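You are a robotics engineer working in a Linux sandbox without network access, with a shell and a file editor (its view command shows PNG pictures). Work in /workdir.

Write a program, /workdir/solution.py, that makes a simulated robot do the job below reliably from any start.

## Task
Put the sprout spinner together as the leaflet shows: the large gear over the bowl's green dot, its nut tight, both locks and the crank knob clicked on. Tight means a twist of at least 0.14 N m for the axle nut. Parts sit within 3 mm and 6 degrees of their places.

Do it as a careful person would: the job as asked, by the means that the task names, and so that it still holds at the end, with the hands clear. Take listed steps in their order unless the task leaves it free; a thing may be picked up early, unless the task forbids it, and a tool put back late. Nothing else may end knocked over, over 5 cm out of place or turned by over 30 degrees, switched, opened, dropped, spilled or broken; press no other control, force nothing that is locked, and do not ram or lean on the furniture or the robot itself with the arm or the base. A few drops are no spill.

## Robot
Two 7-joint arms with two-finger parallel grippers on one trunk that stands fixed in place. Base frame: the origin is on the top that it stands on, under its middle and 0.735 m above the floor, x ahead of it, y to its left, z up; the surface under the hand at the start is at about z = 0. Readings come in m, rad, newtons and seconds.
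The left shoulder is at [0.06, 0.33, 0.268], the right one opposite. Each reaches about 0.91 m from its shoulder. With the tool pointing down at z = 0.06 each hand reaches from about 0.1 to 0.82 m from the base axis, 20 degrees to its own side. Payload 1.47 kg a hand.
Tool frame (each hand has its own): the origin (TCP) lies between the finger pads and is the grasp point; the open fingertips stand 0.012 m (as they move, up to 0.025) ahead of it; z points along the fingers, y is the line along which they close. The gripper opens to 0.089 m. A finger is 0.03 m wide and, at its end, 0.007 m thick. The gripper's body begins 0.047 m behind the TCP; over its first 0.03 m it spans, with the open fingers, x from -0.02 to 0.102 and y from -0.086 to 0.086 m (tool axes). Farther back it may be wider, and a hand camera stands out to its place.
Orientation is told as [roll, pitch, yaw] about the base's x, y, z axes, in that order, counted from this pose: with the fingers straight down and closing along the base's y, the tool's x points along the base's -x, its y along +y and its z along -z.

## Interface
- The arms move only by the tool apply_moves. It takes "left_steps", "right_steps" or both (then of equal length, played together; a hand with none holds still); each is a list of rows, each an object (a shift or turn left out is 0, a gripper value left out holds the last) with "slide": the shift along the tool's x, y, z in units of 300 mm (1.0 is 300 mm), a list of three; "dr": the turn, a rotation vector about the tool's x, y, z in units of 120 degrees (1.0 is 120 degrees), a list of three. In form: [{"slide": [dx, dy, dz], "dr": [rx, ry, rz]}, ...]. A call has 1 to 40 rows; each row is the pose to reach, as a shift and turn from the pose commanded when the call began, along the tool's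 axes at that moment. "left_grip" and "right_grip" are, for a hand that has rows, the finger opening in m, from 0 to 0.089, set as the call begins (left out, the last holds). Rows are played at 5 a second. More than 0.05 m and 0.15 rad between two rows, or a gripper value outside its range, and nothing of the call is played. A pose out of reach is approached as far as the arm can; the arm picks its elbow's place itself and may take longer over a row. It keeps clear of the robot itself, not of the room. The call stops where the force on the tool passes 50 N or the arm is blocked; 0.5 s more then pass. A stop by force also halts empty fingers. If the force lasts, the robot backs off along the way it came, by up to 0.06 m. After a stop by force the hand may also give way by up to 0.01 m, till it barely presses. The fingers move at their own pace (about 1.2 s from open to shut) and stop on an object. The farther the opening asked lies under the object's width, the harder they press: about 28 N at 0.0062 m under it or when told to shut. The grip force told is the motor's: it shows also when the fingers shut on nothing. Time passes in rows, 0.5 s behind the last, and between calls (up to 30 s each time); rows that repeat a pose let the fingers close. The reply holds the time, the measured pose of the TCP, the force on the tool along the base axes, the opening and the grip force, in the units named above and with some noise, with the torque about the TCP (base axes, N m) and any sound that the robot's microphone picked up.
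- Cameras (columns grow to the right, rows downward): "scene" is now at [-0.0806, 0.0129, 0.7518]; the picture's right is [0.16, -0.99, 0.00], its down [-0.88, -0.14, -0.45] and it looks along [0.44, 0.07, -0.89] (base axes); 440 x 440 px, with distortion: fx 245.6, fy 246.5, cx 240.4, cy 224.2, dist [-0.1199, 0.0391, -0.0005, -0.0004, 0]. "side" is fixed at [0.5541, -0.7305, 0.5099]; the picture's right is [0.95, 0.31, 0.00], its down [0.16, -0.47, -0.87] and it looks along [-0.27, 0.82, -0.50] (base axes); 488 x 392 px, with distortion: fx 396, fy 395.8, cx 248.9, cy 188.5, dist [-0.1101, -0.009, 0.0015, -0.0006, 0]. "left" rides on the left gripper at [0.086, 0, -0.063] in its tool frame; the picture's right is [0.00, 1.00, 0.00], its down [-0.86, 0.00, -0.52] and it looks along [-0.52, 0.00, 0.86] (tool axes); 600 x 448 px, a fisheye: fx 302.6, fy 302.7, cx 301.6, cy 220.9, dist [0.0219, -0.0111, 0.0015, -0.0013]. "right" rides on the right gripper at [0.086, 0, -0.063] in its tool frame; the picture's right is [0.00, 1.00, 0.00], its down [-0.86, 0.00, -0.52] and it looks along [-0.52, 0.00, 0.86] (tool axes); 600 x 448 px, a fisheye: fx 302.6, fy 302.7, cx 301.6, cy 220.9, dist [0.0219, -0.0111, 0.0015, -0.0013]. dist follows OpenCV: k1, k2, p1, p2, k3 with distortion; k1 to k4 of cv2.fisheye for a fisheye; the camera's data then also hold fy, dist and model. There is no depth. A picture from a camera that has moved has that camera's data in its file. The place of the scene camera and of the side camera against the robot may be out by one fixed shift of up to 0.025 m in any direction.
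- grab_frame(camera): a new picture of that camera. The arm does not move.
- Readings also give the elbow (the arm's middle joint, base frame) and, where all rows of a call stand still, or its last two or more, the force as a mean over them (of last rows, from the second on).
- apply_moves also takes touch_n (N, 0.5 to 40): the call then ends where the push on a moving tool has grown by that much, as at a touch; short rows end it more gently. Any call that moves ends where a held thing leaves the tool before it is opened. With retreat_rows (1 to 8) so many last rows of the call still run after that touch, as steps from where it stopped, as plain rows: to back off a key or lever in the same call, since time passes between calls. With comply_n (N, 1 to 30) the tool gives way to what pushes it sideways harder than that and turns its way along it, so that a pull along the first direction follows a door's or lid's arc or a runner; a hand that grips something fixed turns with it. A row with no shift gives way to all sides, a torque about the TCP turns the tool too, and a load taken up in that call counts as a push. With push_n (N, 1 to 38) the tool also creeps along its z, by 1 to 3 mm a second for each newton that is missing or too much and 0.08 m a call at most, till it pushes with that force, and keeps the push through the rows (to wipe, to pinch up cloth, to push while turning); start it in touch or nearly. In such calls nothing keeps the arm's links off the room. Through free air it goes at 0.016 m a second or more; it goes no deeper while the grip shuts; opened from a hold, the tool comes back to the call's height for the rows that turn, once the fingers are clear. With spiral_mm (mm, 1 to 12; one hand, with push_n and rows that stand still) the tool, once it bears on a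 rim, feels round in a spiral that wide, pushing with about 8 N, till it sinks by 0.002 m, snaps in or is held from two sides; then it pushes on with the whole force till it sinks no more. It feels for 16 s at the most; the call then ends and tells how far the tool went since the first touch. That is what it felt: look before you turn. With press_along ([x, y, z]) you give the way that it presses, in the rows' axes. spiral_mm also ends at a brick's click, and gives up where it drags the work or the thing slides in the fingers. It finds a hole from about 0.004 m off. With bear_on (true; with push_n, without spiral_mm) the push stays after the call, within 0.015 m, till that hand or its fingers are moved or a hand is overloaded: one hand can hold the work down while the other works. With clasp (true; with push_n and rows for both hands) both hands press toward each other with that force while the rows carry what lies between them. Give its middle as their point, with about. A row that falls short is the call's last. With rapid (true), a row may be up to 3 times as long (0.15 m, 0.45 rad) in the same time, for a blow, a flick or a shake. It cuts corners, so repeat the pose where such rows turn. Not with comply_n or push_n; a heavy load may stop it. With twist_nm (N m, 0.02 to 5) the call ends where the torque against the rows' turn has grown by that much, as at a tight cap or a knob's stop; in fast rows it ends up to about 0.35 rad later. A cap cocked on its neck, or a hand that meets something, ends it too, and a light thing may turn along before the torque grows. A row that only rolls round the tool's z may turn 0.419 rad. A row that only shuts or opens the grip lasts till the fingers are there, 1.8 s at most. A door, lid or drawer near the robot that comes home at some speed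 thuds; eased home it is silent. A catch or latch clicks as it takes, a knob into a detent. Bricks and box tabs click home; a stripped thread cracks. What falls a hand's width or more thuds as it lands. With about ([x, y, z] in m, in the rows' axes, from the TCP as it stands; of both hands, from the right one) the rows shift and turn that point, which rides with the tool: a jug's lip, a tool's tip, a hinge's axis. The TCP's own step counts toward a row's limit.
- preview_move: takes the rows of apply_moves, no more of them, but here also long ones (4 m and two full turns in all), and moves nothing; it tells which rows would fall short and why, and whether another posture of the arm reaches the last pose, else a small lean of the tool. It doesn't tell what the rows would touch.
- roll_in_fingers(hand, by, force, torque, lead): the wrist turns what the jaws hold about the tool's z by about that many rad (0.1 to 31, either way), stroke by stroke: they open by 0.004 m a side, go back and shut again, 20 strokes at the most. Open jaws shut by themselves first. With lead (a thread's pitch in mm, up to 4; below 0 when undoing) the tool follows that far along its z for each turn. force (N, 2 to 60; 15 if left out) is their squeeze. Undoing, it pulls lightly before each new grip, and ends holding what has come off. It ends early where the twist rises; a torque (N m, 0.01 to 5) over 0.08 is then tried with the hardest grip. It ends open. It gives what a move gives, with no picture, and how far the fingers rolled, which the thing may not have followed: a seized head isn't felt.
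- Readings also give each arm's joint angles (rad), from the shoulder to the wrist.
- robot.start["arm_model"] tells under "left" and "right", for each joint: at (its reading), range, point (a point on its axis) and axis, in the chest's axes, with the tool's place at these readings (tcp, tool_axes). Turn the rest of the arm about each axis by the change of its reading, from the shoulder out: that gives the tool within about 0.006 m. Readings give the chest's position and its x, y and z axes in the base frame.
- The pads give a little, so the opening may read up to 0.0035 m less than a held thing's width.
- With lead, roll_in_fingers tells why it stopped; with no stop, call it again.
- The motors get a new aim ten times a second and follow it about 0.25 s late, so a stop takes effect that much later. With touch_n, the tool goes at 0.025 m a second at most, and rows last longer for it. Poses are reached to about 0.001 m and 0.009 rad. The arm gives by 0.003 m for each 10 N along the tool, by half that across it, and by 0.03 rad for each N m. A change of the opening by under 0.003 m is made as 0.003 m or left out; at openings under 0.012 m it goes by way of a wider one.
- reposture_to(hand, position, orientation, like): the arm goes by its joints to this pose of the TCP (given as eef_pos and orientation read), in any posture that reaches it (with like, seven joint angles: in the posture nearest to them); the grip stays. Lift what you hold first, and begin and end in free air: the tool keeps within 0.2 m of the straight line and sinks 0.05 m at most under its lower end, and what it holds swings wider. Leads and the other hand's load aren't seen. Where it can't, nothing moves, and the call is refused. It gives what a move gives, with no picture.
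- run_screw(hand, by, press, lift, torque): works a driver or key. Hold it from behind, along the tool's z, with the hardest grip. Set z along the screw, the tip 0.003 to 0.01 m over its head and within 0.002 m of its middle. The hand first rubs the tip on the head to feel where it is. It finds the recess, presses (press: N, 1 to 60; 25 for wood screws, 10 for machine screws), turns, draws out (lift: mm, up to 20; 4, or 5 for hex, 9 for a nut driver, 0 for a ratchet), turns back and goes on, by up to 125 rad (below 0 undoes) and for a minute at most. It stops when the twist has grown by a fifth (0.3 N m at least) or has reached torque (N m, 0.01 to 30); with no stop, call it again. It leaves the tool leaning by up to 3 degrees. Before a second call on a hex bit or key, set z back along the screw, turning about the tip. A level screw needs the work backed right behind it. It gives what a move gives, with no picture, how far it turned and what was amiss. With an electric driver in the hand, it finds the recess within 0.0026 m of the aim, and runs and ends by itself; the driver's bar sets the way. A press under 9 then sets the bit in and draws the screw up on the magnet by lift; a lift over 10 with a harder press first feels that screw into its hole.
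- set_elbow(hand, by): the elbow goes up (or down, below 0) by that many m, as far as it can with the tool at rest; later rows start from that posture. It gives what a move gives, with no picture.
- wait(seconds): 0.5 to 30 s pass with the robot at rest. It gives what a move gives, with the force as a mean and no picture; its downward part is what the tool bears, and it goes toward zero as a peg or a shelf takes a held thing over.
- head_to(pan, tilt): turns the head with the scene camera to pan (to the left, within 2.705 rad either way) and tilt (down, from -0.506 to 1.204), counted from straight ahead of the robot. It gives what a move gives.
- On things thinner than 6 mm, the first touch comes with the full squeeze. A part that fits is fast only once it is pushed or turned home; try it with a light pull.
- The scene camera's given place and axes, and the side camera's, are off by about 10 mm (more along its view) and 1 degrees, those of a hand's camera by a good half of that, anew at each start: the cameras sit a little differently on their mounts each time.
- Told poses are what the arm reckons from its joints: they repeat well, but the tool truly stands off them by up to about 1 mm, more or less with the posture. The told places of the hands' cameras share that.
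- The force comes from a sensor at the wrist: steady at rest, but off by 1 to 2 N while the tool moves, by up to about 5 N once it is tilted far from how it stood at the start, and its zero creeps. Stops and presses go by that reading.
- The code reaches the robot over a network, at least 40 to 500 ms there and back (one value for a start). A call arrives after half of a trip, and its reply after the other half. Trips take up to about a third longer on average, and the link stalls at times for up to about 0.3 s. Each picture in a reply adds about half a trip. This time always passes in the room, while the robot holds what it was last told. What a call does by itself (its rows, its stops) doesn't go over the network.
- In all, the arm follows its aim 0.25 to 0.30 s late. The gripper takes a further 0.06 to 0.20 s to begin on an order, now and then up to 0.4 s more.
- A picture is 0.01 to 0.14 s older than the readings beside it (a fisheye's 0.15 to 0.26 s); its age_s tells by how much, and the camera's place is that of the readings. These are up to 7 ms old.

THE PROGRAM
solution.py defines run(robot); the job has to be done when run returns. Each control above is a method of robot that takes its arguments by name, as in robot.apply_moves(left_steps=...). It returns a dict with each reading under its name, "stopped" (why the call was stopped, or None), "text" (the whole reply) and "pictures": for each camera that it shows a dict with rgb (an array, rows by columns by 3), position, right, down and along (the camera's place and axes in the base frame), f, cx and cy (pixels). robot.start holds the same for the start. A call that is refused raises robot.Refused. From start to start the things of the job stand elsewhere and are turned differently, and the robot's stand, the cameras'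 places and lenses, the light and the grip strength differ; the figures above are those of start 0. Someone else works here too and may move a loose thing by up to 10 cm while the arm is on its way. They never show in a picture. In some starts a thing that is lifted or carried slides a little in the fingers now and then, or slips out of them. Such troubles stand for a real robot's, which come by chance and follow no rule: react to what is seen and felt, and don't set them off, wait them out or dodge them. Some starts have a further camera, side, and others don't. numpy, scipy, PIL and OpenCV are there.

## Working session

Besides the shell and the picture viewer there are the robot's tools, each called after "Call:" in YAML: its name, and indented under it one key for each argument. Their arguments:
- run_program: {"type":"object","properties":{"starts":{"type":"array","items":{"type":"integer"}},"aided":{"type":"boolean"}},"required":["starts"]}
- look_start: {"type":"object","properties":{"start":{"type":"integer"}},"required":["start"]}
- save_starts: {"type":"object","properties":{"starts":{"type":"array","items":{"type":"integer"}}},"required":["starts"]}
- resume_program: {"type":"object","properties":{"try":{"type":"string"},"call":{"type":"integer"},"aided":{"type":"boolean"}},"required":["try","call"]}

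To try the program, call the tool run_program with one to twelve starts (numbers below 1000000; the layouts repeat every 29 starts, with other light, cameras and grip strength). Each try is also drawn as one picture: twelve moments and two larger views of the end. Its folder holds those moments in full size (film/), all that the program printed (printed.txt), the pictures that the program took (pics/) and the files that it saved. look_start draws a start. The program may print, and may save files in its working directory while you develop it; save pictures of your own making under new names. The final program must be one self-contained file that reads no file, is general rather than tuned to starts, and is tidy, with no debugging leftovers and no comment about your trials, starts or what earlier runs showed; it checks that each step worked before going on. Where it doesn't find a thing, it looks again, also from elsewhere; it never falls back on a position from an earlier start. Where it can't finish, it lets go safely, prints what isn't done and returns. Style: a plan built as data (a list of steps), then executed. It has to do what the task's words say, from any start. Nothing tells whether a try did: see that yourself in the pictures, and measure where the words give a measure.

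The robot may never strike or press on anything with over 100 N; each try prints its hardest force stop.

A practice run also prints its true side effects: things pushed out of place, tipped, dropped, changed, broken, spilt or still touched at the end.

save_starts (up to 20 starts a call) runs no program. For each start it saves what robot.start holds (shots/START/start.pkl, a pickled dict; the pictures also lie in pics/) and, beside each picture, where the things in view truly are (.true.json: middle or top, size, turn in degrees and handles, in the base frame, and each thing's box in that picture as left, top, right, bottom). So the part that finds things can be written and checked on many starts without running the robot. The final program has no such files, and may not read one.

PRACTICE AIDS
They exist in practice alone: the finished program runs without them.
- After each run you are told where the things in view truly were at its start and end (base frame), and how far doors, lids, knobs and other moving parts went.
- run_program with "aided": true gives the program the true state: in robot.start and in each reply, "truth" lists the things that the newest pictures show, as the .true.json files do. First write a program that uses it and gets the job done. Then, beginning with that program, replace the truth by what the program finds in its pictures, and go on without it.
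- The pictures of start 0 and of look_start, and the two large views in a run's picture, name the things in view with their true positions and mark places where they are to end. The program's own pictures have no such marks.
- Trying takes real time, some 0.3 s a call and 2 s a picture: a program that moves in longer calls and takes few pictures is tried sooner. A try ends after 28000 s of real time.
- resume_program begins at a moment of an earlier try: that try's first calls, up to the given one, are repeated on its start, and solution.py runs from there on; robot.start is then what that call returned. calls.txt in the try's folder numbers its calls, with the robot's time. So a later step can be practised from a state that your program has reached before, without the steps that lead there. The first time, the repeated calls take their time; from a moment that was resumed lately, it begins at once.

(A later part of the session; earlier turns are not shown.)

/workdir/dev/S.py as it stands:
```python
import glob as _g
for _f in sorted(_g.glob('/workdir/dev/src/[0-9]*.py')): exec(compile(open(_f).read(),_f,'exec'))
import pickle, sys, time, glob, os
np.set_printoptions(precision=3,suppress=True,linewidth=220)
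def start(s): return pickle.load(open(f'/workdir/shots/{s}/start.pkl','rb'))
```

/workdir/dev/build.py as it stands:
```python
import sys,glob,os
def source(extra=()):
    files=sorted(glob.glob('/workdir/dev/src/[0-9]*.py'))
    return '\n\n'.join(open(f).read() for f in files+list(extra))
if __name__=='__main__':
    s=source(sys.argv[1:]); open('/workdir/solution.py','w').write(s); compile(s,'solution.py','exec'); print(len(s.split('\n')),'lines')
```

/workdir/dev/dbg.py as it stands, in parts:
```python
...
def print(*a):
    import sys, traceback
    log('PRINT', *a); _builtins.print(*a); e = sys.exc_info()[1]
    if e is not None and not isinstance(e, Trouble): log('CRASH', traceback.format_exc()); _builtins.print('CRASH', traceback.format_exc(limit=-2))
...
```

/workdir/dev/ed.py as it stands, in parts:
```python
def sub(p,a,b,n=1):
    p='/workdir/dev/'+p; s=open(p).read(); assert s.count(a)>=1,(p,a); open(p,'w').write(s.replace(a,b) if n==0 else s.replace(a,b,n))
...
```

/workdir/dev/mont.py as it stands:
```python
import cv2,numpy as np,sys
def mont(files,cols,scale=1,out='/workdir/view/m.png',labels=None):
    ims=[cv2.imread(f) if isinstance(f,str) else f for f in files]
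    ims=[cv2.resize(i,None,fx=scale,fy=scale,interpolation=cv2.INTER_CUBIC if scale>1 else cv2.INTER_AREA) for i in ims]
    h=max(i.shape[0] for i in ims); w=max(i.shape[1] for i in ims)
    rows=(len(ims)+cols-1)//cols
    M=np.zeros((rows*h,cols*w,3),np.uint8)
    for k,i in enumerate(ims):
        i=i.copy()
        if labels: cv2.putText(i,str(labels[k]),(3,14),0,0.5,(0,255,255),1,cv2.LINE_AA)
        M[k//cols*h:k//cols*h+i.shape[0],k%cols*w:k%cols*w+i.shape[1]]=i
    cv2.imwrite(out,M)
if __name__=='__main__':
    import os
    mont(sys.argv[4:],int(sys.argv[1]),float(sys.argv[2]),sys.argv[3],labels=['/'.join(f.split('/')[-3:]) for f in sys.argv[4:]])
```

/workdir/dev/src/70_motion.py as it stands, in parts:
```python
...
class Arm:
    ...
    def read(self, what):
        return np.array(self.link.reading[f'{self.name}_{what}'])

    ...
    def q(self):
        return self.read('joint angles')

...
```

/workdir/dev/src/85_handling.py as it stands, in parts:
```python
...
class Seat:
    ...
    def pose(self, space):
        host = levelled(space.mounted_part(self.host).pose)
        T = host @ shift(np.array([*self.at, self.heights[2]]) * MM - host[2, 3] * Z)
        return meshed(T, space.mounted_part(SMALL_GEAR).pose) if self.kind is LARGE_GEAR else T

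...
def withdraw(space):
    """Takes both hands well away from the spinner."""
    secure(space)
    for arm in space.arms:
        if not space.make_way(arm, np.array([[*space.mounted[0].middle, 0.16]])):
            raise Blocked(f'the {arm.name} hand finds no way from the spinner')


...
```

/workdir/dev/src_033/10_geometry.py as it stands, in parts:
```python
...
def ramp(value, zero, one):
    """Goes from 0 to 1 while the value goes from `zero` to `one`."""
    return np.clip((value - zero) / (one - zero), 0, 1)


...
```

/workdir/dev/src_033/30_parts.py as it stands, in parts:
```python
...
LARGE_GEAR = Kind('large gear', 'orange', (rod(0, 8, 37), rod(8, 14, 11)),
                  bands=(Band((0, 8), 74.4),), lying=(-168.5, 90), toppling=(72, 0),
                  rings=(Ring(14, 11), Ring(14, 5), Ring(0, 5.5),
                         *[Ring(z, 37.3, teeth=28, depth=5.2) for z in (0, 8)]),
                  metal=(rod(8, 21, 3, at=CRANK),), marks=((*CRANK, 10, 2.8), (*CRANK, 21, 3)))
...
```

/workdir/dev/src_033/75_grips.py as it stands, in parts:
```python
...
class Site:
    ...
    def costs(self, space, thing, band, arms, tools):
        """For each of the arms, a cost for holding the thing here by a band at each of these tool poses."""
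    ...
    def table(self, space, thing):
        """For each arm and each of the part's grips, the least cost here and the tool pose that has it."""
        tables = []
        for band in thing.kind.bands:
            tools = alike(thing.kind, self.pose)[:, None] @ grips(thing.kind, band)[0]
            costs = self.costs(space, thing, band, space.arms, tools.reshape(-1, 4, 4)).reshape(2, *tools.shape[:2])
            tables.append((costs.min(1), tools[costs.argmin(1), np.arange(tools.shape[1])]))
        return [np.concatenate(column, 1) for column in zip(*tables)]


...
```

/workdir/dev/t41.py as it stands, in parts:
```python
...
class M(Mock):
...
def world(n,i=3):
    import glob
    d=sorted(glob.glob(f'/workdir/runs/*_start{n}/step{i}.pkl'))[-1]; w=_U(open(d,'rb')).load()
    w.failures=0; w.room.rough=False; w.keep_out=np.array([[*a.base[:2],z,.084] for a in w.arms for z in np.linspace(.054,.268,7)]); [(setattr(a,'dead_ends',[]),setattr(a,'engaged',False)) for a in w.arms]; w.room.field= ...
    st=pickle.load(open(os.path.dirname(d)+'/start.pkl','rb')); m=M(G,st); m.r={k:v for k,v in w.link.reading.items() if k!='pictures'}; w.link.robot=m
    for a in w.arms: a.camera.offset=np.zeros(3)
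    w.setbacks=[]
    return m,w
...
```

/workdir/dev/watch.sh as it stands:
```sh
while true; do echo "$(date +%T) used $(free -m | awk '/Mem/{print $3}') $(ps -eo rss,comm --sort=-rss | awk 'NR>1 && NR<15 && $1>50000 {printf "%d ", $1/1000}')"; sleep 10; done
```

```bash
cd /workdir/dev; cat > e1.py <<'E'
from ed import *
sub('src/75_grips.py','''            tables.append((costs.min(1)''','''            if thing.kind is LARGE_GEAR:  # Held with its pin toward a pad, it comes on with the pin to one side.
                costs += 1.5 * ramp(abs(tools[..., :3, 1] @ self.pose[:3, 0]), 0.9, 0.5)
            tables.append((costs.min(1)''')
E
python e1.py; (timeout 570 python -u t41.py 119 116 132 26 > /tmp/a.txt 2>&1 &);  FLIP=1 timeout 570 python -u t41.py 129 130 134 > /tmp/b.txt 2>&1; while pgrep -f t41.py >/dev/null; do sleep 3; done; cat /tmp/a.txt /tmp/b.txt | sed 's/baske.*small//; s/\[array.*//' | paste - - | cut -c1-360
```

```text
119 sim 642 cpu 70 :l a-0 u-5 d4 t0 | large:r a38 u-13 d1 t24 | nut:r a-30 u-0 d7 t30 RELAY0 [6s] | nut:l a0 u-0 d12 t0 | knob:r a-30 u-11 d6 t60 [7s] setbacks 0	   pin -162 max q1 1.57 
116 sim 492 cpu 19 :r a-15 u-3 d2 t15 | large:l a0 u0 d1 t0 | nut:r a-0 u-0 d12 t0 | knob:r a-120 u9 d4 t30 RELAY90 [5s] | knob:r a75 u3 d4 t15 setbacks 0	   pin -92 max q1 1.29 
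132 sim 528 cpu 28 :r a-0 u5 d4 t0 | large:l a38 u-13 d1 t26 | nut:r a-120 u-11 d3 t60 RELAY115 [8s] | nut:r a60 u-1 d2 t30 RELAY0 | nut:r a-0 u-0 d12 t0 | knob:r a-30 u-11 d2 t61 setbacks 1	   pin 104 max q1 1.28 
26 sim 463 cpu 16 :l a-0 u5 d4 t0 | large:r a0 u-0 d1 t0 | nut:r a-30 u-0 d7 t30 RELAY0 | nut:r a-0 u0 d12 t0 | knob:l a75 u3 d3 t15 setbacks 0	   pin 100 max q1 1.25 
129 sim 654 cpu 124 :l a-0 u5 d4 t0 | !!no grip on the large gear leads to its seat | large:r a172 u8 d5 t9 RELAY169 [10s] | large:l a135 u-0 d8 t34 RELAY72 [12s] | large:r a-0 u0 d2 t0 | nut:r a-30 u0 d7 t30 RELAY0 [6s] | nut:r a-0 u0 d12 t0 | knob:r a75 u3 d3 t15 setbacks 0	   pin -104 max q1 1.28 
130 sim 593 cpu 65 :l a-0 u5 d4 t0 | large:r a-173 u-8 d4 t7 RELAY169 [9s] | large:l a135 u10 d5 t35 RELAY72 [10s] | large:l a-0 u-0 d1 t0 | nut:r a0 u-0 d12 t0 | knob:r a-45 u-9 d3 t45 setbacks 0	   pin -110 max q1 1.28 
134 sim 534 cpu 61 :l a-0 u5 d4 t0 | large:r a142 u9 d5 t34 RELAY72 [9s] | large:r a-0 u-0 d1 t0 | nut:r a-0 u0 d12 t0 | knob:r a75 u3 d3 t16 setbacks 0	   pin -103 max q1 1.28 
```

```bash
cd /workdir/dev; cat > t43.py <<'E'
import sys
src=open('/workdir/dev/t41.py').read()
a,b=src.split("if __name__=='__main__':")
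exec(a)
rp=M.reposture_to
def f(s,**k): print('    ',np.round(k['position'],2),np.round(k['like'],2)); return rp(s,**k)
M.reposture_to=f
for n,i in ((150,15),(154,15),(129,12),(130,12),(119,12),(26,12),(128,12),(133,12)):
    m,w=world(n,i); a=max(w.arms,key=lambda a:a.q[0]); w.link.reading[a.name+'_finger_gap']=m.r[a.name+'_finger_gap']=.031; print(n,a.q.round(2)); t0=time.time()
    try: withdraw(w); print('  ok %.1fs'%(time.time()-t0))
    except Exception as e: print('  ',e)
E
python t43.py
```

```text
Traceback (most recent call last):
  File "/workdir/dev/t43.py", line 9, in <module>
    m,w=world(n,i); a=max(w.arms,key=lambda a:a.q[0]); w.link.reading[a.name+'_finger_gap']=m.r[a.name+'_finger_gap']=.031; print(n,a.q.round(2)); t0=time.time()
        ~~~~~^^^^^
  File "<string>", line 22, in world
  File "/workdir/dev/mock.py", line 9, in __init__
    s.lens={h:np.linalg.inv(s.tool(h))@G['told_frame'](st['pictures'][h]) for h in s.c}
                                                       ~~~~~~~~~~~~~~^^^
KeyError: 'right'
```

```bash
cd /workdir/dev; sed -i "s|st=pickle.load(open(os.path.dirname(d)+'/start.pkl','rb'))|st=pickle.load(open(os.path.dirname(d).replace('033_','032_')+'/start.pkl','rb'))|" t41.py; python t43.py
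```

```text
150 [ 2.18  0.36  0.18  2.67 -0.62  1.74 -0.01]
     [ 0.11 -0.19  0.18] [ 2.4   0.12  0.    2.72 -0.59  1.85 -0.16]
     [ 0.11 -0.19  0.4 ] [ 2.52 -0.49  0.    2.57 -0.8   2.51 -0.67]
  ok 0.1s
154 [ 2.33  0.3   0.17  2.74 -0.64  1.7  -0.02]
     [ 0.11 -0.19  0.4 ] [ 2.68 -0.58  0.    2.63 -0.82  2.51 -0.71]
  ok 0.1s
129 [ 2.08  0.19  0.2   2.95 -1.15  1.6   0.01]
     [ 0.26 -0.28  0.26] [ 1.23 -1.25  0.2   3.02 -0.75  1.66 -0.31]
     [ 0.26 -0.29  0.4 ] [ 0.6  -0.36  0.    1.97 -0.31  2.25  0.09]
     [ 0.32 -0.18  0.55] [ 0.52 -0.31  0.    1.37 -0.    2.08  0.01]
  ok 0.8s
130 [ 2.3   0.23  0.18  2.83 -0.67  1.66 -0.02]
     [ 0.13 -0.19  0.4 ] [ 2.7  -0.7   0.    2.7  -0.86  2.53 -0.76]
  ok 0.1s
119 [ 2.31  0.3   0.2   2.75 -0.7   1.69 -0.02]
     [ 0.11 -0.17  0.4 ] [ 2.7  -0.6   0.    2.64 -0.88  2.48 -0.75]
  ok 0.1s
26 [ 2.08  0.29  0.24  2.75 -0.92  1.69 -0.04]
     [0.25 0.16 0.33] [ 1.82 -0.86  0.24  3.09 -1.27  1.85 -0.25]
     [0.17 0.22 0.22] [ 1.12 -0.74  0.    2.67 -0.19  1.68  0.26]
     [0.47 0.22 0.36] [ 0.26 -0.19  0.    1.87  0.    1.47 -0.04]
  ok 2.5s
128 [ 0.52 -0.19  0.    1.87 -0.    1.46  1.69]
     [0.24 0.42 0.18] [-1.02  0.17  0.    2.35  0.44  1.88  0.26]
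     [0.47 0.44 0.36] [-0.26 -0.19  0.    1.87 -0.    1.47  0.18]
  ok 0.1s
133 [ 0.54 -0.2  -0.01  1.87 -0.    1.47 -2.52]
     [ 0.38 -0.31  0.36] [ 0.08 -0.53  0.    2.15  0.    1.52  0.05]
     [ 0.48 -0.33  0.36] [-0.   -0.19  0.    1.87  0.    1.47  0.05]
  ok 0.2s
```

```bash
cd /workdir; python dev/build.py; rm -rf dev/src_034; cp -r dev/src dev/src_034; wc solution.py; awk 'length>120' solution.py | wc -l; python -c "import ast;ast.parse(open('solution.py').read())"; python -m pyflakes solution.py 2>&1 | head; pgrep -af watch.sh; : > /tmp/watch.log
```

```text
2522 lines
  2521  15384 121492 solution.py
0
python3.13: No module named pyflakes
14292 bash watch.sh
```

Call:
run_program:
  starts: [162,163,164,165,166,167,168,169,170,171,172,173]

```text
start 162: the program ran to its end; ended at 1023 s after 464 calls; force stops 0; side effects: none; picture: runs/034_start162/film.png
truly, at the start (base frame, m): spinner bowl middle [0.327, -0.202, 0.052], turned -90.0 degrees; spinner basket middle [0.234, 0.085, 0.04], turned 100.0 degrees; drive disc middle [0.33, 0.293, 0.03], turned 161.0 degrees; spinner lid middle [0.442, -0.577, 0.024], turned 72.0 degrees; small gear middle [0.467, -0.084, 0.01], turned 61.0 degrees; large gear middle [0.245, -0.522, 0.021], turned 105.0 degrees; lid lock middle [0.21, -0.081, 0.01], turned -81.0 degrees; lid lock middle [0.181, -0.396, 0.01], turned -26.0 degrees; axle nut middle [0.166, -0.463, 0.013], turned -68.0 degrees; black crank knob middle [0.318, -0.368, 0.014], turned 86.0 degrees; napkin middle [0.282, -0.794, 0.022], its own corners [[0.389, -0.796, 0.006], [0.292, -0.758, 0.001], [0.171, -0.768, 0.001], [0.261, -0.852, 0.001]], 16% lying open; spinner parts board middle [0.333, 0.129, 0.005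], turned -85.0 degrees; spinner parts board middle [0.34, -0.52, 0.005], turned -90.0 degrees
truly, at the end (base frame, m): spinner bowl middle [0.327, -0.202, 0.052], turned -90.0 degrees; spinner basket middle [0.327, -0.202, 0.04], turned 147.0 degrees; drive disc middle [0.327, -0.202, 0.087], turned 29.0 degrees; spinner lid middle [0.327, -0.201, 0.1], turned -90.0 degrees; small gear middle [0.327, -0.202, 0.1], turned 82.0 degrees; large gear middle [0.279, -0.201, 0.101], turned 106.0 degrees; lid lock middle [0.328, -0.11, 0.101], turned -77.0 degrees; lid lock middle [0.326, -0.294, 0.101], turned -7.0 degrees; axle nut middle [0.279, -0.201, 0.118], turned 25.0 degrees; black crank knob middle [0.271, -0.176, 0.12], turned 79.0 degrees; spinner parts board middle [0.333, 0.129, 0.005], turned -85.0 degrees
The spinner is put together.

start 163: the program ran to its end; ended at 914 s after 403 calls; force stops 0; side effects: none; picture: runs/034_start163/film.png
truly, at the start (base frame, m): spinner bowl middle [0.314, -0.088, 0.052], turned -86.0 degrees; spinner basket middle [0.186, 0.137, 0.04], turned -60.0 degrees; drive disc middle [0.372, 0.295, 0.033], turned 167.0 degrees; spinner lid middle [0.419, -0.467, 0.024], turned -28.0 degrees; small gear middle [0.425, 0.158, 0.02], turned -144.0 degrees; large gear middle [0.202, -0.304, 0.021], turned 112.0 degrees; lid lock middle [0.136, 0.248, 0.01], turned 75.0 degrees; lid lock middle [0.432, -0.222, 0.01], turned -55.0 degrees; axle nut middle [0.233, -0.507, 0.023], turned 25.0 degrees; black crank knob middle [0.208, -0.58, 0.01], turned 156.0 degrees; sprout spinner leaflet middle [0.628, -0.106, 0.133], turned -88.0 degrees; spinner parts board middle [0.34, -0.42, 0.005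], turned -90.0 degrees; spinner parts board middle [0.306, 0.217, 0.005], turned -81.0 degrees
truly, at the end (base frame, m): spinner bowl middle [0.301, -0.086, 0.052], turned -75.0 degrees; spinner basket middle [0.3, -0.086, 0.04], turned -53.0 degrees; drive disc middle [0.301, -0.086, 0.087], turned 81.0 degrees; spinner lid middle [0.301, -0.085, 0.1], turned -75.0 degrees; small gear middle [0.301, -0.086, 0.1], turned -106.0 degrees; large gear middle [0.254, -0.097, 0.101], turned -78.0 degrees; lid lock middle [0.278, 0.003, 0.101], turned 29.0 degrees; lid lock middle [0.324, -0.175, 0.101], turned -32.0 degrees; axle nut middle [0.254, -0.097, 0.118], turned 76.0 degrees; black crank knob middle [0.26, -0.122, 0.12], turned -88.0 degrees; sprout spinner leaflet middle [0.628, -0.106, 0.133], turned -88.0 degrees; spinner parts board middle [0.306, 0.217, 0.005], turned -81.0 degrees; spinner parts board middle [0.34, -0.42, 0.005], turned -90.0 degrees
lid on, its axle over the green dot: the lid is no longer where it was
The spinner is put together.

start 164: the program ran to its end; ended at 1181 s after 558 calls; force stops 0; side effects: none; picture: runs/034_start164/film.png
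truly, at the start (base frame, m): spinner bowl middle [0.335, 0.299, 0.052], turned -82.0 degrees; spinner basket middle [0.16, 0.527, 0.039], turned -6.0 degrees; drive disc middle [0.356, 0.735, 0.032], turned -93.0 degrees; spinner lid middle [0.404, -0.084, 0.024], turned 11.0 degrees; small gear middle [0.474, 0.653, 0.02], turned -24.0 degrees; large gear middle [0.127, 0.074, 0.016], turned -117.0 degrees; lid lock middle [0.421, 0.429, 0.009], turned 174.0 degrees; lid lock middle [0.254, -0.207, 0.01], turned -54.0 degrees; axle nut middle [0.236, 0.044, 0.023], turned 140.0 degrees; black crank knob middle [0.198, -0.113, 0.02], turned 36.0 degrees; spinner parts board middle [0.329, 0.594, 0.005], turned -95.0 degrees; spinner parts board middle [0.313, 0.007, 0.005], turned -85.0 degrees; sprout spinner leaflet middle [0.613, 0.267, 0.133], turned -92.0 degrees
truly, at the end (base frame, m): spinner bowl middle [0.336, 0.299, 0.052], turned -82.0 degrees; spinner basket middle [0.336, 0.298, 0.04], turned -92.0 degrees; drive disc middle [0.336, 0.298, 0.087], turned -139.0 degrees; spinner lid middle [0.336, 0.298, 0.1], turned -82.0 degrees; small gear middle [0.336, 0.298, 0.1], turned -24.0 degrees; large gear middle [0.605, 0.093, 0.014], turned 50.0 degrees; lid lock middle [0.349, 0.208, 0.101], turned 8.0 degrees; lid lock middle [0.322, 0.39, 0.101], turned -66.0 degrees; axle nut middle [0.236, 0.044, 0.023], turned 140.0 degrees; black crank knob middle [0.201, -0.115, 0.02], turned -42.0 degrees; sprout spinner leaflet middle [0.613, 0.267, 0.133], turned -92.0 degrees; spinner parts board middle [0.329, 0.594, 0.005], turned -95.0 degrees; spinner parts board middle [0.313, 0.007, 0.005], turned -85.0 degrees; napkin middle [0.281, -0.294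, 0.022], its own corners [[0.389, -0.296, 0.006], [0.291, -0.258, 0.001], [0.171, -0.268, 0.001], [0.261, -0.352, 0.001]], 16% lying open
drive disc onto the basket: the drive disc is no longer where it was
large gear onto the axle: the large gear slipped out of the fingers
large gear onto the axle: the large gear is lost: it is not where it was seen
large gear onto the axle: the large gear is lost: it is not where it was seen
large gear onto the axle: the large gear is lost: it is not where it was seen
large gear onto the axle: the large gear is lost: it is not where it was seen
large gear onto the axle: the large gear is lost: it is not where it was seen
large gear onto the axle: the large gear is lost: it is not where it was seen
large gear onto the axle: the large gear is lost: it is not where it was seen
large gear onto the axle: the large gear is lost: it is not where it was seen
large gear onto the axle: the large gear is lost: it is not where it was seen
Not done: large gear onto the axle; screw the nut tight; click the knob onto the crank pin; take the hands clear

start 165: the program ran to its end; ended at 840 s after 374 calls; force stops 0; side effects: none; picture: runs/034_start165/film.png
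truly, at the start (base frame, m): spinner bowl middle [0.322, -0.156, 0.052], turned -88.0 degrees; spinner basket middle [0.224, 0.061, 0.04], turned -101.0 degrees; drive disc middle [0.428, 0.241, 0.033], turned -46.0 degrees; spinner lid middle [0.415, -0.546, 0.024], turned 108.0 degrees; small gear middle [0.179, -0.106, 0.01], turned -128.0 degrees; large gear middle [0.204, -0.51, 0.021], turned -170.0 degrees; lid lock middle [0.446, 0.122, 0.02], turned -130.0 degrees; lid lock middle [0.155, -0.579, 0.009], turned -98.0 degrees; axle nut middle [0.223, -0.641, 0.013], turned 142.0 degrees; black crank knob middle [0.262, -0.294, 0.01], turned 143.0 degrees; napkin middle [0.282, -0.744, 0.022], its own corners [[0.389, -0.746, 0.006], [0.292, -0.708, 0.001], [0.171, -0.718, 0.001], [0.261, -0.802, 0.001]], 16% lying open; sprout spinner leaflet middle [0.622, -0.185, 0.133], turned -90.0 degrees; spinner parts board middle [0.333, 0.159, 0.005], turned -84.0 degrees; spinner parts board middle [0.325, -0.468, 0.005], turned -90.0 degrees
truly, at the end (base frame, m): spinner bowl middle [0.321, -0.156, 0.052], turned -89.0 degrees; spinner basket middle [0.321, -0.156, 0.04], turned -60.0 degrees; drive disc middle [0.321, -0.156, 0.087], turned -70.0 degrees; spinner lid middle [0.321, -0.155, 0.1], turned -89.0 degrees; small gear middle [0.321, -0.155, 0.1], turned 51.0 degrees; large gear middle [0.273, -0.156, 0.101], turned -100.0 degrees; lid lock middle [0.32, -0.064, 0.101], turned -164.0 degrees; lid lock middle [0.322, -0.248, 0.101], turned -69.0 degrees; axle nut middle [0.273, -0.156, 0.118], turned -34.0 degrees; black crank knob middle [0.268, -0.182, 0.12], turned -68.0 degrees; sprout spinner leaflet middle [0.622, -0.185, 0.133], turned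 -90.0 degrees; spinner parts board middle [0.333, 0.159, 0.005], turned -84.0 degrees
The spinner is put together.

start 166: the program ran to its end; ended at 870 s after 388 calls; force stops 0; side effects: none; picture: runs/034_start166/film.png
truly, at the start (base frame, m): spinner bowl middle [0.341, -0.114, 0.052], turned -80.0 degrees; spinner basket middle [0.2, 0.151, 0.04], turned 2.0 degrees; drive disc middle [0.464, 0.231, 0.033], turned 159.0 degrees; spinner lid middle [0.4, -0.4, 0.024], turned -90.0 degrees; small gear middle [0.381, 0.09, 0.02], turned -104.0 degrees; large gear middle [0.164, -0.443, 0.016], turned -92.0 degrees; lid lock middle [0.3, 0.306, 0.02], turned -171.0 degrees; lid lock middle [0.204, -0.576, 0.01], turned 89.0 degrees; axle nut middle [0.253, -0.472, 0.023], turned -138.0 degrees; black crank knob middle [0.232, -0.267, 0.01], turned -28.0 degrees; sprout spinner leaflet middle [0.628, -0.122, 0.133], turned -89.0 degrees; spinner parts board middle [0.32, 0.204, 0.005], turned -89.0 degrees; spinner parts board middle [0.34, -0.42, 0.005], turned -90.0 degrees
truly, at the end (base frame, m): spinner bowl middle [0.341, -0.114, 0.052], turned -79.0 degrees; spinner basket middle [0.341, -0.114, 0.04], turned -19.0 degrees; drive disc middle [0.341, -0.115, 0.087], turned 150.0 degrees; spinner lid middle [0.341, -0.114, 0.1], turned -79.0 degrees; small gear middle [0.341, -0.114, 0.1], turned -90.0 degrees; large gear middle [0.294, -0.123, 0.101], turned 80.0 degrees; lid lock middle [0.324, -0.024, 0.101], turned 158.0 degrees; lid lock middle [0.358, -0.204, 0.101], turned 161.0 degrees; axle nut middle [0.294, -0.124, 0.118], turned -81.0 degrees; black crank knob middle [0.298, -0.098, 0.12], turned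 37.0 degrees; sprout spinner leaflet middle [0.628, -0.122, 0.133], turned -89.0 degrees; spinner parts board middle [0.32, 0.204, 0.005], turned -89.0 degrees; spinner parts board middle [0.34, -0.42, 0.005], turned -90.0 degrees
basket onto the centre pin: the basket slipped out of the fingers
The spinner is put together.

start 167: the program ran to its end; ended at 989 s after 440 calls; force stops 0; side effects: none; picture: runs/034_start167/film.png
truly, at the start (base frame, m): spinner bowl middle [0.317, -0.214, 0.052], turned -86.0 degrees; spinner basket middle [0.169, 0.002, 0.04], turned -8.0 degrees; drive disc middle [0.438, 0.207, 0.033], turned -118.0 degrees; spinner lid middle [0.487, -0.548, 0.024], turned 171.0 degrees; small gear middle [0.351, 0.041, 0.02], turned 25.0 degrees; large gear middle [0.257, -0.574, 0.021], turned -47.0 degrees; lid lock middle [0.278, 0.26, 0.012], turned 171.0 degrees; lid lock middle [0.345, -0.352, 0.01], turned -168.0 degrees; axle nut middle [0.171, -0.503, 0.013], turned 67.0 degrees; black crank knob middle [0.221, -0.678, 0.02], turned -167.0 degrees; spinner parts board middle [0.311, 0.098, 0.005], turned -96.0 degrees; sprout spinner leaflet middle [0.621, -0.208, 0.133], turned -88.0 degrees
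truly, at the end (base frame, m): spinner bowl middle [0.317, -0.214, 0.052], turned -86.0 degrees; spinner basket middle [0.317, -0.214, 0.04], turned 6.0 degrees; drive disc middle [0.317, -0.214, 0.087], turned 174.0 degrees; spinner lid middle [0.317, -0.214, 0.1], turned -86.0 degrees; small gear middle [0.317, -0.214, 0.1], turned -9.0 degrees; large gear middle [0.269, -0.217, 0.101], turned -100.0 degrees; lid lock middle [0.311, -0.122, 0.101], turned -36.0 degrees; lid lock middle [0.323, -0.306, 0.101], turned -138.0 degrees; axle nut middle [0.269, -0.217, 0.118], turned 96.0 degrees; black crank knob middle [0.265, -0.243, 0.12], turned -96.0 degrees; sprout spinner leaflet middle [0.621, -0.208, 0.133], turned -88.0 degrees; spinner parts board middle [0.311, 0.098, 0.005], turned -96.0 degrees
large gear onto the axle: the large gear slipped out of the fingers
The spinner is put together.

start 168: the program ran to its end; ended at 997 s after 426 calls; force stops 0; side effects: none; picture: runs/034_start168/film.png
truly, at the start (base frame, m): spinner bowl middle [0.318, -0.195, 0.052], turned -89.0 degrees; spinner basket middle [0.148, 0.175, 0.039], turned -48.0 degrees; drive disc middle [0.357, 0.208, 0.033], turned 117.0 degrees; spinner lid middle [0.395, -0.535, 0.024], turned -96.0 degrees; small gear middle [0.352, 0.039, 0.02], turned 24.0 degrees; large gear middle [0.168, -0.393, 0.019], turned -84.0 degrees; lid lock middle [0.43, -0.104, 0.01], turned -123.0 degrees; lid lock middle [0.155, -0.607, 0.009], turned -6.0 degrees; axle nut middle [0.451, -0.27, 0.013], turned -98.0 degrees; black crank knob middle [0.197, -0.503, 0.019], turned 11.0 degrees; spinner parts board middle [0.305, 0.075, 0.005], turned -92.0 degrees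; napkin middle [0.281, -0.794, 0.022], its own corners [[0.389, -0.796, 0.006], [0.291, -0.758, 0.001], [0.171, -0.768, 0.001], [0.26, -0.852, 0.001]], 16% lying open; sprout spinner leaflet middle [0.607, -0.205, 0.133], turned -88.0 degrees
truly, at the end (base frame, m): spinner bowl middle [0.318, -0.195, 0.052], turned -90.0 degrees; spinner basket middle [0.318, -0.195, 0.04], turned -45.0 degrees; drive disc middle [0.318, -0.195, 0.087], turned 33.0 degrees; spinner lid middle [0.318, -0.195, 0.1], turned -89.0 degrees; small gear middle [0.318, -0.195, 0.1], turned -27.0 degrees; large gear middle [0.27, -0.196, 0.101], turned 96.0 degrees; lid lock middle [0.319, -0.287, 0.101], turned -111.0 degrees; lid lock middle [0.318, -0.103, 0.101], turned 13.0 degrees; axle nut middle [0.27, -0.196, 0.118], turned -42.0 degrees; black crank knob middle [0.267, -0.17, 0.12], turned 59.0 degrees
basket onto the centre pin: the left arm was stopped on its way: stopped (left hand): the arm was blocked (forearm on something outside); the commanded pose is now the measured one
The spinner is put together.

start 169: the program ran to its end; ended at 1093 s after 434 calls; force stops 0; side effects: none; picture: runs/034_start169/film.png
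truly, at the start (base frame, m): spinner bowl middle [0.272, -0.03, 0.052], turned -101.0 degrees; spinner basket middle [0.184, 0.195, 0.04], turned 99.0 degrees; drive disc middle [0.206, 0.446, 0.031], turned -173.0 degrees; spinner lid middle [0.378, -0.307, 0.024], turned -98.0 degrees; small gear middle [0.414, 0.366, 0.02], turned 1.0 degrees; large gear middle [0.208, -0.251, 0.021], turned -12.0 degrees; lid lock middle [0.483, 0.226, 0.009], turned 101.0 degrees; lid lock middle [0.301, -0.449, 0.02], turned -143.0 degrees; axle nut middle [0.259, -0.439, 0.023], turned -121.0 degrees; black crank knob middle [0.261, -0.336, 0.02], turned 143.0 degrees; sprout spinner leaflet middle [0.61, 0.014, 0.133], turned -91.0 degrees; spinner parts board middle [0.321, 0.297, 0.005], turned -90.0 degrees; spinner parts board middle [0.315, -0.319, 0.005], turned -98.0 degrees
truly, at the end (base frame, m): spinner bowl middle [0.272, -0.032, 0.052], turned -106.0 degrees; spinner basket middle [0.272, -0.032, 0.04], turned 106.0 degrees; drive disc middle [0.272, -0.032, 0.087], turned 95.0 degrees; spinner lid middle [0.272, -0.032, 0.1], turned -105.0 degrees; small gear middle [0.272, -0.032, 0.1], turned 97.0 degrees; large gear middle [0.226, -0.02, 0.101], turned -88.0 degrees; lid lock middle [0.297, 0.056, 0.101], turned -19.0 degrees; lid lock middle [0.247, -0.121, 0.101], turned -62.0 degrees; axle nut middle [0.226, -0.02, 0.118], turned -110.0 degrees; black crank knob middle [0.226, -0.046, 0.12], turned -52.0 degrees; sprout spinner leaflet middle [0.61, 0.014, 0.133], turned -91.0 degrees; spinner parts board middle [0.321, 0.297, 0.005], turned -90.0 degrees
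click the second lock on: the lock slipped out of the fingers
The spinner is put together.

start 170: the program ran to its end; ended at 930 s after 368 calls; force stops 0; side effects: none; picture: runs/034_start170/film.png
truly, at the start (base frame, m): spinner bowl middle [0.316, 0.29, 0.052], turned -89.0 degrees; spinner basket middle [0.187, 0.526, 0.04], turned 76.0 degrees; drive disc middle [0.309, 0.75, 0.03], turned 79.0 degrees; spinner lid middle [0.374, 0.033, 0.024], turned -93.0 degrees; small gear middle [0.355, 0.508, 0.02], turned 154.0 degrees; large gear middle [0.154, 0.135, 0.018], turned 54.0 degrees; lid lock middle [0.432, 0.49, 0.02], turned 140.0 degrees; lid lock middle [0.309, -0.136, 0.01], turned 67.0 degrees; axle nut middle [0.239, -0.078, 0.023], turned 19.0 degrees; black crank knob middle [0.336, -0.099, 0.019], turned 36.0 degrees; spinner parts board middle [0.313, 0.016, 0.005], turned -93.0 degrees; spinner parts board middle [0.31, 0.585, 0.005], turned -85.0 degrees; sprout spinner leaflet middle [0.601, 0.295, 0.133], turned -89.0 degrees; napkin middle [0.281, -0.294, 0.022], its own corners [[0.389, -0.296, 0.006], [0.291, -0.258, 0.001], [0.171, -0.268, 0.001], [0.261, -0.352, 0.001]], 16% lying open
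truly, at the end (base frame, m): spinner bowl middle [0.313, 0.29, 0.052], turned -92.0 degrees; spinner basket middle [0.313, 0.29, 0.04], turned -2.0 degrees; drive disc middle [0.313, 0.29, 0.087], turned 71.0 degrees; spinner lid middle [0.313, 0.29, 0.1], turned -92.0 degrees; small gear middle [0.313, 0.29, 0.1], turned -172.0 degrees; large gear middle [0.265, 0.291, 0.101], turned 119.0 degrees; lid lock middle [0.31, 0.198, 0.101], turned 41.0 degrees; lid lock middle [0.316, 0.382, 0.101], turned 44.0 degrees; axle nut middle [0.265, 0.291, 0.118], turned 135.0 degrees; black crank knob middle [0.252, 0.314, 0.12], turned 77.0 degrees; sprout spinner leaflet middle [0.601, 0.295, 0.133], turned -89.0 degrees
The spinner is put together.

start 171: the program ran to its end; ended at 1878 s after 851 calls; force stops 0; side effects: none; picture: runs/034_start171/film.png
truly, at the start (base frame, m): spinner bowl middle [0.29, 0.107, 0.052], turned -90.0 degrees; spinner basket middle [0.229, 0.299, 0.04], turned -90.0 degrees; drive disc middle [0.375, 0.518, 0.032], turned -26.0 degrees; spinner lid middle [0.409, -0.248, 0.024], turned 178.0 degrees; small gear middle [0.209, 0.555, 0.01], turned -180.0 degrees; large gear middle [0.405, -0.096, 0.021], turned 78.0 degrees; lid lock middle [0.42, 0.304, 0.02], turned -151.0 degrees; lid lock middle [0.24, -0.057, 0.01], turned -76.0 degrees; axle nut middle [0.263, -0.399, 0.013], turned 12.0 degrees; black crank knob middle [0.309, -0.13, 0.02], turned 25.0 degrees; sprout spinner leaflet middle [0.607, 0.103, 0.133], turned -89.0 degrees; spinner parts board middle [0.328, 0.377, 0.005], turned -91.0 degrees; spinner parts board middle [0.328, -0.223, 0.005], turned -91.0 degrees
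truly, at the end (base frame, m): spinner bowl middle [0.288, 0.096, 0.052], turned -88.0 degrees; spinner basket middle [0.289, 0.096, 0.04], turned -120.0 degrees; drive disc middle [0.288, 0.096, 0.087], turned -37.0 degrees; spinner lid middle [0.288, 0.096, 0.1], turned -88.0 degrees; small gear middle [0.289, 0.096, 0.1], turned 143.0 degrees; large gear middle [0.24, 0.094, 0.101], turned 87.0 degrees; lid lock middle [0.286, 0.188, 0.101], turned -170.0 degrees; lid lock middle [0.291, 0.004, 0.101], turned -52.0 degrees; axle nut middle [0.24, 0.094, 0.118], turned 11.0 degrees; black crank knob middle [0.1, 0.268, 0.009], turned -68.0 degrees; spinner parts board middle [0.328, -0.223, 0.005], turned -91.0 degrees; napkin middle [0.281, -0.494, 0.022], its own corners [[0.389, -0.496, 0.006], [0.291, -0.458, 0.001], [0.171, -0.468, 0.001], [0.261, -0.552, 0.001]], 16% lying open; sprout spinner leaflet middle [0.607, 0.103, 0.133], turned -89.0 degrees
small gear onto the shaft: the small gear slipped out of the fingers
small gear onto the shaft: no grip on the small gear leads to its seat
small gear onto the shaft: no grip on the small gear leads to its seat
small gear onto the shaft: no grip on the small gear leads to its seat
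large gear onto the axle: the large gear slipped out of the fingers
large gear onto the axle: the large gear slipped out of the fingers
large gear onto the axle: the large gear does not lift freely
click the knob onto the crank pin: the knob is lost: it is not where it was seen
click the knob onto the crank pin: the knob is lost: it is not where it was seen
click the knob onto the crank pin: no grip on the knob leads to its seat
click the knob onto the crank pin: no grip on the knob leads to its seat
click the knob onto the crank pin: the knob is lost: it is not where it was seen
click the knob onto the crank pin: the knob is lost: it is not where it was seen
click the knob onto the crank pin: the knob is lost: it is not where it was seen
click the knob onto the crank pin: the knob is lost: it is not where it was seen
click the knob onto the crank pin: the knob is lost: it is not where it was seen
click the knob onto the crank pin: the knob is lost: it is not where it was seen
Not done: click the knob onto the crank pin; take the hands clear

start 172: the program ran to its end; ended at 1008 s after 444 calls; force stops 0; side effects: none; picture: runs/034_start172/film.png
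truly, at the start (base frame, m): spinner bowl middle [0.341, -0.083, 0.052], turned -86.0 degrees; spinner basket middle [0.16, 0.145, 0.038], turned 30.0 degrees; drive disc middle [0.463, 0.276, 0.033], turned -160.0 degrees; spinner lid middle [0.378, -0.404, 0.024], turned -76.0 degrees; small gear middle [0.384, 0.063, 0.015], turned -108.0 degrees; large gear middle [0.187, -0.366, 0.02], turned 145.0 degrees; lid lock middle [0.353, 0.252, 0.02], turned -65.0 degrees; lid lock middle [0.393, -0.246, 0.01], turned 158.0 degrees; axle nut middle [0.207, -0.468, 0.023], turned -109.0 degrees; black crank knob middle [0.171, -0.271, 0.01], turned -139.0 degrees; spinner parts board middle [0.322, 0.205, 0.005], turned -84.0 degrees; sprout spinner leaflet middle [0.617, -0.136, 0.133], turned -92.0 degrees; spinner parts board middle [0.34, -0.42, 0.005], turned -90.0 degrees
truly, at the end (base frame, m): spinner bowl middle [0.338, -0.084, 0.052], turned -88.0 degrees; spinner basket middle [0.337, -0.083, 0.04], turned 41.0 degrees; drive disc middle [0.337, -0.084, 0.087], turned 115.0 degrees; spinner lid middle [0.337, -0.083, 0.1], turned -88.0 degrees; small gear middle [0.337, -0.084, 0.1], turned 62.0 degrees; large gear middle [0.289, -0.085, 0.101], turned -54.0 degrees; lid lock middle [0.335, 0.008, 0.101], turned -132.0 degrees; lid lock middle [0.341, -0.176, 0.101], turned 168.0 degrees; axle nut middle [0.289, -0.085, 0.118], turned 9.0 degrees; black crank knob middle [0.304, -0.106, 0.12], turned -50.0 degrees
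The spinner is put together.

start 173: the program ran to its end; ended at 1126 s after 448 calls; force stops 0; side effects: none; picture: runs/034_start173/film.png
truly, at the start (base frame, m): spinner bowl middle [0.311, 0.091, 0.052], turned -90.0 degrees; spinner basket middle [0.166, 0.47, 0.037], turned -4.0 degrees; drive disc middle [0.395, 0.526, 0.032], turned 31.0 degrees; spinner lid middle [0.392, -0.208, 0.024], turned -88.0 degrees; small gear middle [0.277, 0.232, 0.015], turned 117.0 degrees; large gear middle [0.217, -0.135, 0.021], turned 49.0 degrees; lid lock middle [0.504, 0.41, 0.01], turned 163.0 degrees; lid lock middle [0.22, -0.287, 0.02], turned 56.0 degrees; axle nut middle [0.205, -0.327, 0.023], turned -168.0 degrees; black crank knob middle [0.377, -0.051, 0.01], turned 32.0 degrees; sprout spinner leaflet middle [0.621, 0.084, 0.133], turned -92.0 degrees; spinner parts board middle [0.342, 0.382, 0.005], turned -88.0 degrees; spinner parts board middle [0.333, -0.23, 0.005], turned -88.0 degrees
truly, at the end (base frame, m): spinner bowl middle [0.308, 0.091, 0.052], turned -94.0 degrees; spinner basket middle [0.308, 0.091, 0.04], turned -98.0 degrees; drive disc middle [0.307, 0.091, 0.087], turned -74.0 degrees; spinner lid middle [0.307, 0.091, 0.1], turned -94.0 degrees; small gear middle [0.307, 0.091, 0.1], turned -81.0 degrees; large gear middle [0.259, 0.094, 0.101], turned 58.0 degrees; lid lock middle [0.314, 0.183, 0.101], turned 50.0 degrees; lid lock middle [0.302, 0.0, 0.101], turned 97.0 degrees; axle nut middle [0.259, 0.095, 0.118], turned -126.0 degrees; black crank knob middle [0.273, 0.116, 0.12], turned 55.0 degrees
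click the knob onto the crank pin: the fingers met something on their way to the knob
click the knob onto the crank pin: the fingers met something on their way to the knob
The spinner is put together.
```

View /workdir/runs/034_start164/film.png

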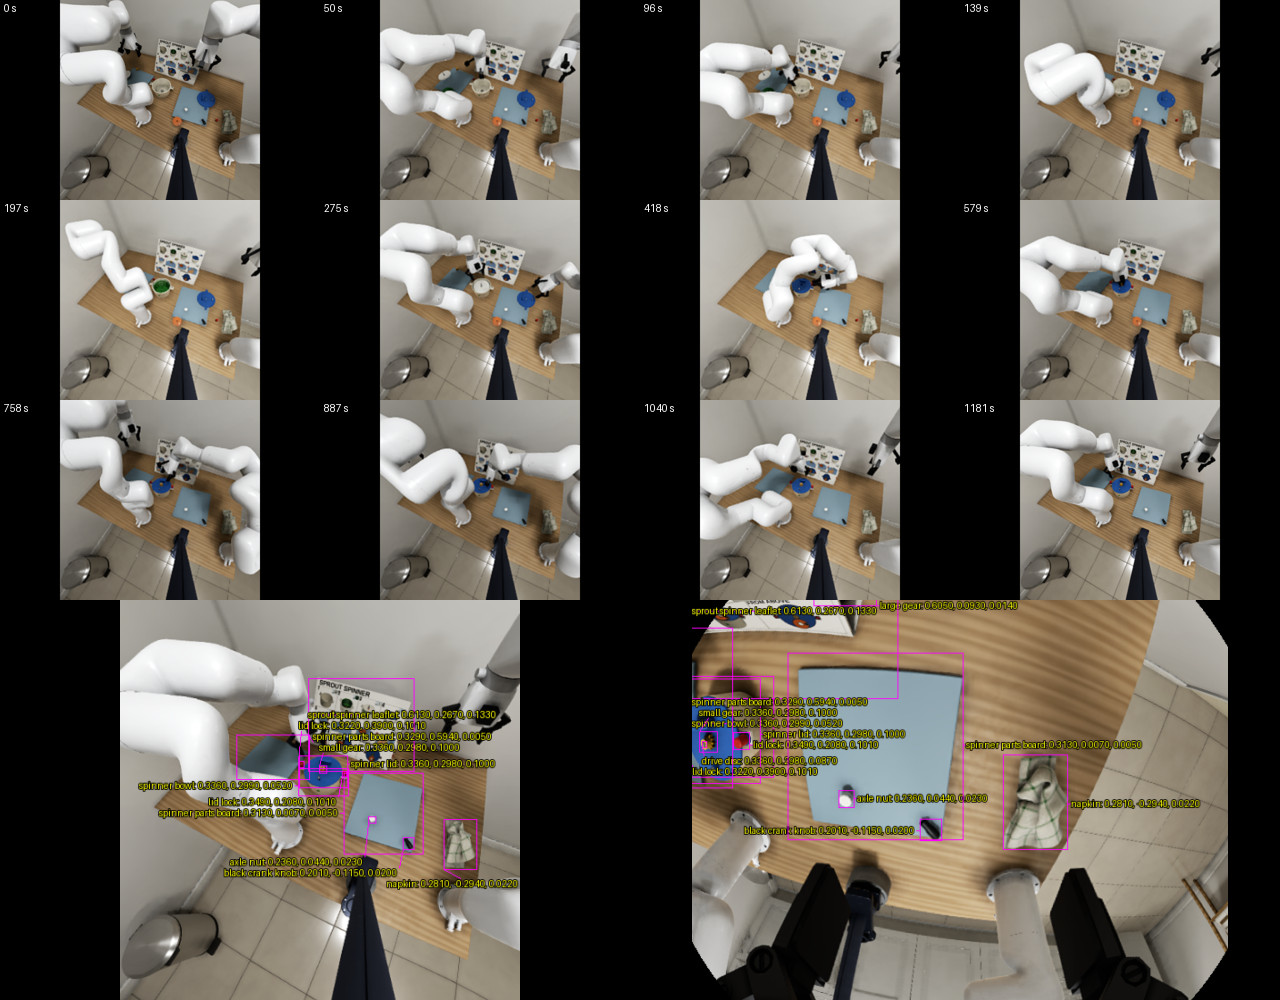

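```bash
cd /workdir/dev; cat P.py t120.py; sort -k3 -n /tmp/watch.log | tail -3; ls ../runs/034_start164 ../runs/034_start164/pics | head -30; head -c 1500 ../runs/034_start164/calls.txt
```

```text
"""Views from the pics folder of a plain run."""
from D import *
import json
ST=start(0); W0=Workspace(FakeRobot(ST))
class Plain:
    def __init__(s,name,bowl=None,calib=()):
        s.dir='/workdir/runs/'+name.replace('_','_start')+'/pics/'; s.cams={h:Camera() for h in ('left','right')}; s.cache={}
        s.files={int(f.split('/')[-1][:3]):f for f in sorted(glob.glob(s.dir+'*.png')) if not f.split('/')[-1].startswith('000')}
        ks=sorted(s.files); s.survey=[s.view(k) for k in ks[:5]]
        for v in s.survey: v.learn_cast(WORK_STRIP)
        f=f'/tmp/pcal_{name}.pkl'
        if bowl is not None and not os.path.exists(f):
            for h,c in s.cams.items():
                vs=[s.view(k) for k in (calib or ks[5:15]) if s.view(k).cam==h]
                r=fit(BOWL,bowl,vs,slack(3,0,0,2),(16,12,8,6,5,3,2,2,1.5),camera=c); print(h,len(vs),r.quality,untwist(c.mount)*1000)
            pickle.dump({h:c.mount for h,c in s.cams.items()},open(f,'wb'))
        if os.path.exists(f):
            for h,m in pickle.load(open(f,'rb')).items(): s.cams[h].mount=m
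    def view(s,k,gap=WIDEST):
        if k not in s.cache:
            f=s.files[k]; p=json.load(open(f[:-3]+'json')); p['rgb']=np.ascontiguousarray(cv2.imread(f)[:,:,::-1]); h=f.split('_')[-1][:-4]
            tool=told_frame(p)@inverse(W0.arms[h=='right'].lens)
            v=View(p,s.cams[h],np.concatenate([W0.columns,POLE_BALLS,moved_balls(tool,hand_balls(gap))])); v.cam,v.k,v.tool=h,k,tool; s.cache[k]=v
        return s.cache[k]
import sys,glob,cv2,numpy as np
from mont import mont
d='/workdir/runs/'+sys.argv[1].replace('_','_start')+'/pics/'
fs=[f for f in sorted(glob.glob(d+'*.png')) if int(sys.argv[2])<=int(f.split('/')[-1][:3])<=int(sys.argv[3])]
ims=[]
for f in fs:
    im=cv2.resize(cv2.imread(f)[:390,60:540],(320,260),interpolation=cv2.INTER_AREA); cv2.putText(im,f.split('/')[-1][:5],(3,15),0,.5,(0,255,255),1); ims.append(im)
while len(ims)%5: ims.append(ims[0]*0)
cv2.imwrite('/workdir/view/m.png',np.vstack([np.hstack(ims[i:i+5]) for i in range(0,len(ims),5)]))
00:32:10 used 3767 360 338 338 337 337 337 336 335 335 335 334 286 
00:32:20 used 3767 360 338 338 337 337 337 336 335 335 335 334 286 
00:32:30 used 3776 360 338 338 337 337 337 336 335 335 335 334 286 
../runs/034_start164:
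calls.txt
film
film.png
pics
printed.txt
solution.py

../runs/034_start164/pics:
000_left.json
000_left.png
000_right.json
000_right.png
000_scene.json
000_scene.png
000_side.json
000_side.png
005_left.json
005_left.png
007_left.json
007_left.png
010_left.json
010_left.png
014_right.json
014_right.png
016_right.json
016_right.png
020_left.json
020_left.png
023_left.json
1 1.4 s apply_moves
2 2.8 s apply_moves
3 5.5 s reposture_to
4 6.1 s grab_frame
5 8.9 s reposture_to
6 9.4 s grab_frame
7 11.6 s reposture_to
8 12.0 s grab_frame
9 15.0 s reposture_to
10 16.8 s reposture_to
11 17.3 s grab_frame
12 20.2 s reposture_to
13 20.7 s grab_frame
14 35.8 s reposture_to
15 39.8 s reposture_to
16 40.2 s grab_frame
17 42.9 s reposture_to
18 43.4 s grab_frame
19 46.6 s reposture_to
20 47.1 s grab_frame
21 50.4 s reposture_to
22 50.8 s grab_frame
23 52.9 s reposture_to
24 53.4 s grab_frame
25 56.9 s reposture_to
26 59.7 s reposture_to
27 60.2 s grab_frame
28 63.3 s reposture_to
29 63.8 s grab_frame
30 66.9 s reposture_to
31 67.4 s grab_frame
32 70.5 s reposture_to
33 70.9 s grab_frame
34 74.3 s reposture_to
35 74.8 s grab_frame
36 85.8 s reposture_to
37 88.9 s reposture_to
38 91.0 s reposture_to
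39 91.6 s grab_frame
40 95.7 s reposture_to
41 96.1 s grab_frame
42 99.2 s reposture_to
43 102.5 s reposture_to
44 105.1 s reposture_to
45 105.5 s grab_frame
46 108.9 s reposture_to
47 110.8 s reposture_to
48 113.4 s reposture_to
49 113.9 s grab_frame
50 116.0 s reposture_to
51 119.0 s reposture_to
52 119.4 s grab_frame
53 123.3 s apply_moves
54 126.6 s reposture_to
55 127.0 s grab_frame
56 130.7 s apply_moves
57 133.1 s apply_moves
58 134.7 s apply_moves
59 136.4 s apply_moves
60 139.4 s apply_moves
61 141.2 s reposture_to
62 143.9 s reposture_to
63 145.2 s reposture_to
64 145.8 s grab_frame
65 147.4 s apply_moves
66 152.4 s apply_moves
67 153.9 s apply_moves
68 1
```

```bash
cd /workdir/dev; ls ../runs/034_start164/pics/*.png | sed 's/.*pics.//; s/.png//' | tr '\n' ' ' | tail -c 1500; echo; awk '$1>=255 && $1<=330' ../runs/034_start164/calls.txt | awk '{printf "%s:%s:%s ", $1,$2,substr($4,1,4)}'
```

```text
000_left 000_right 000_scene 000_side 005_left 007_left 010_left 014_right 016_right 020_left 023_left 025_left 028_left 030_left 034_right 037_right 039_right 042_right 044_right 050_left 052_left 058_right 063_left 067_left 071_left 082_left 100_left 102_left 105_left 107_left 111_left 114_left 116_left 120_left 132_left 148_right 151_left 154_right 156_right 163_left 175_left 191_left 193_left 196_left 198_left 201_left 215_left 220_right 223_right 229_left 247_left 252_left 256_left 266_left 280_left 282_left 285_left 297_left 318_right 321_left 323_right 327_left 333_left 348_right 351_left 353_left 355_left 358_left 362_right 364_left 366_left 369_right 371_right 376_left 381_right 384_left 386_left 388_left 392_right 396_left 398_left 400_left 402_left 406_left 408_right 411_right 414_left 419_right 423_left 427_right 432_left 435_left 437_left 440_left 442_left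 445_left 447_left 449_left 451_left 453_left 458_right 460_right 463_left 465_left 468_left 470_left 473_left 475_left 477_left 481_right 484_left 487_right 491_left 493_left 495_left 497_left 500_right 504_left 508_right 510_left 513_left 516_left 519_right 522_left 524_left 526_left 528_left 530_right 533_left 535_left 539_right 543_left 545_left 549_right 552_left 554_left 556_left 558_left 560_left 564_left 566_left 568_left 573_right 576_left 578_left 582_right 584_left 586_left 590_left 593_right 597_left 599_left 601_left 604_left 606_left 611_right 615_left 
255:556.4:appl 256:558.5:appl 257:559.9:appl 258:561.4:appl 259:564.3:appl 260:566.6:appl 261:569.5:appl 262:572.6:appl 263:574.7:appl 264:576.9:appl 265:579.2:appl 266:581.4:appl 267:583.5:appl 268:587.6:appl 269:589.5:appl 270:591.9:repo 271:594.6:repo 272:596.3:repo 273:598.6:repo 274:599.1:grab 275:601.9:repo 276:604.1:repo 277:604.5:grab 278:607.6:repo 279:608.1:grab 280:613.8:repo 281:616.1:repo 282:616.5:grab 283:622.7:appl 284:624.6:repo 285:627.8:repo 286:631.0:repo 287:632.8:repo 288:633.2:grab 289:636.9:appl 290:639.4:appl 291:640.8:appl 292:642.2:appl 293:644.6:appl 294:646.2:appl 295:649.2:appl 296:651.5:repo 297:653.7:appl 298:657.6:appl 299:659.4:appl 300:661.6:repo 301:663.5:repo 302:663.9:grab 303:667.2:repo 304:669.8:repo 305:670.2:grab 306:674.4:repo 307:674.9:grab 308:678.6:repo 309:679.0:grab 310:683.1:repo 311:683.5:grab 312:686.8:repo 313:689.9:repo 314:692.6:repo 315:693.0:grab 316:697.7:repo 317:698.2:grab 318:702.1:repo 319:702.6:grab 320:705.7:repo 321:707.7:repo 322:708.2:grab 323:710.4:repo 324:710.9:grab 325:714.4:repo 326:717.2:repo 327:720.0:repo 328:720.4:grab 329:723.5:repo 330:726.2:repo 
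```

```bash
cd /workdir/dev; python t120.py 034_164 315 392
```

```text
(no output)
```

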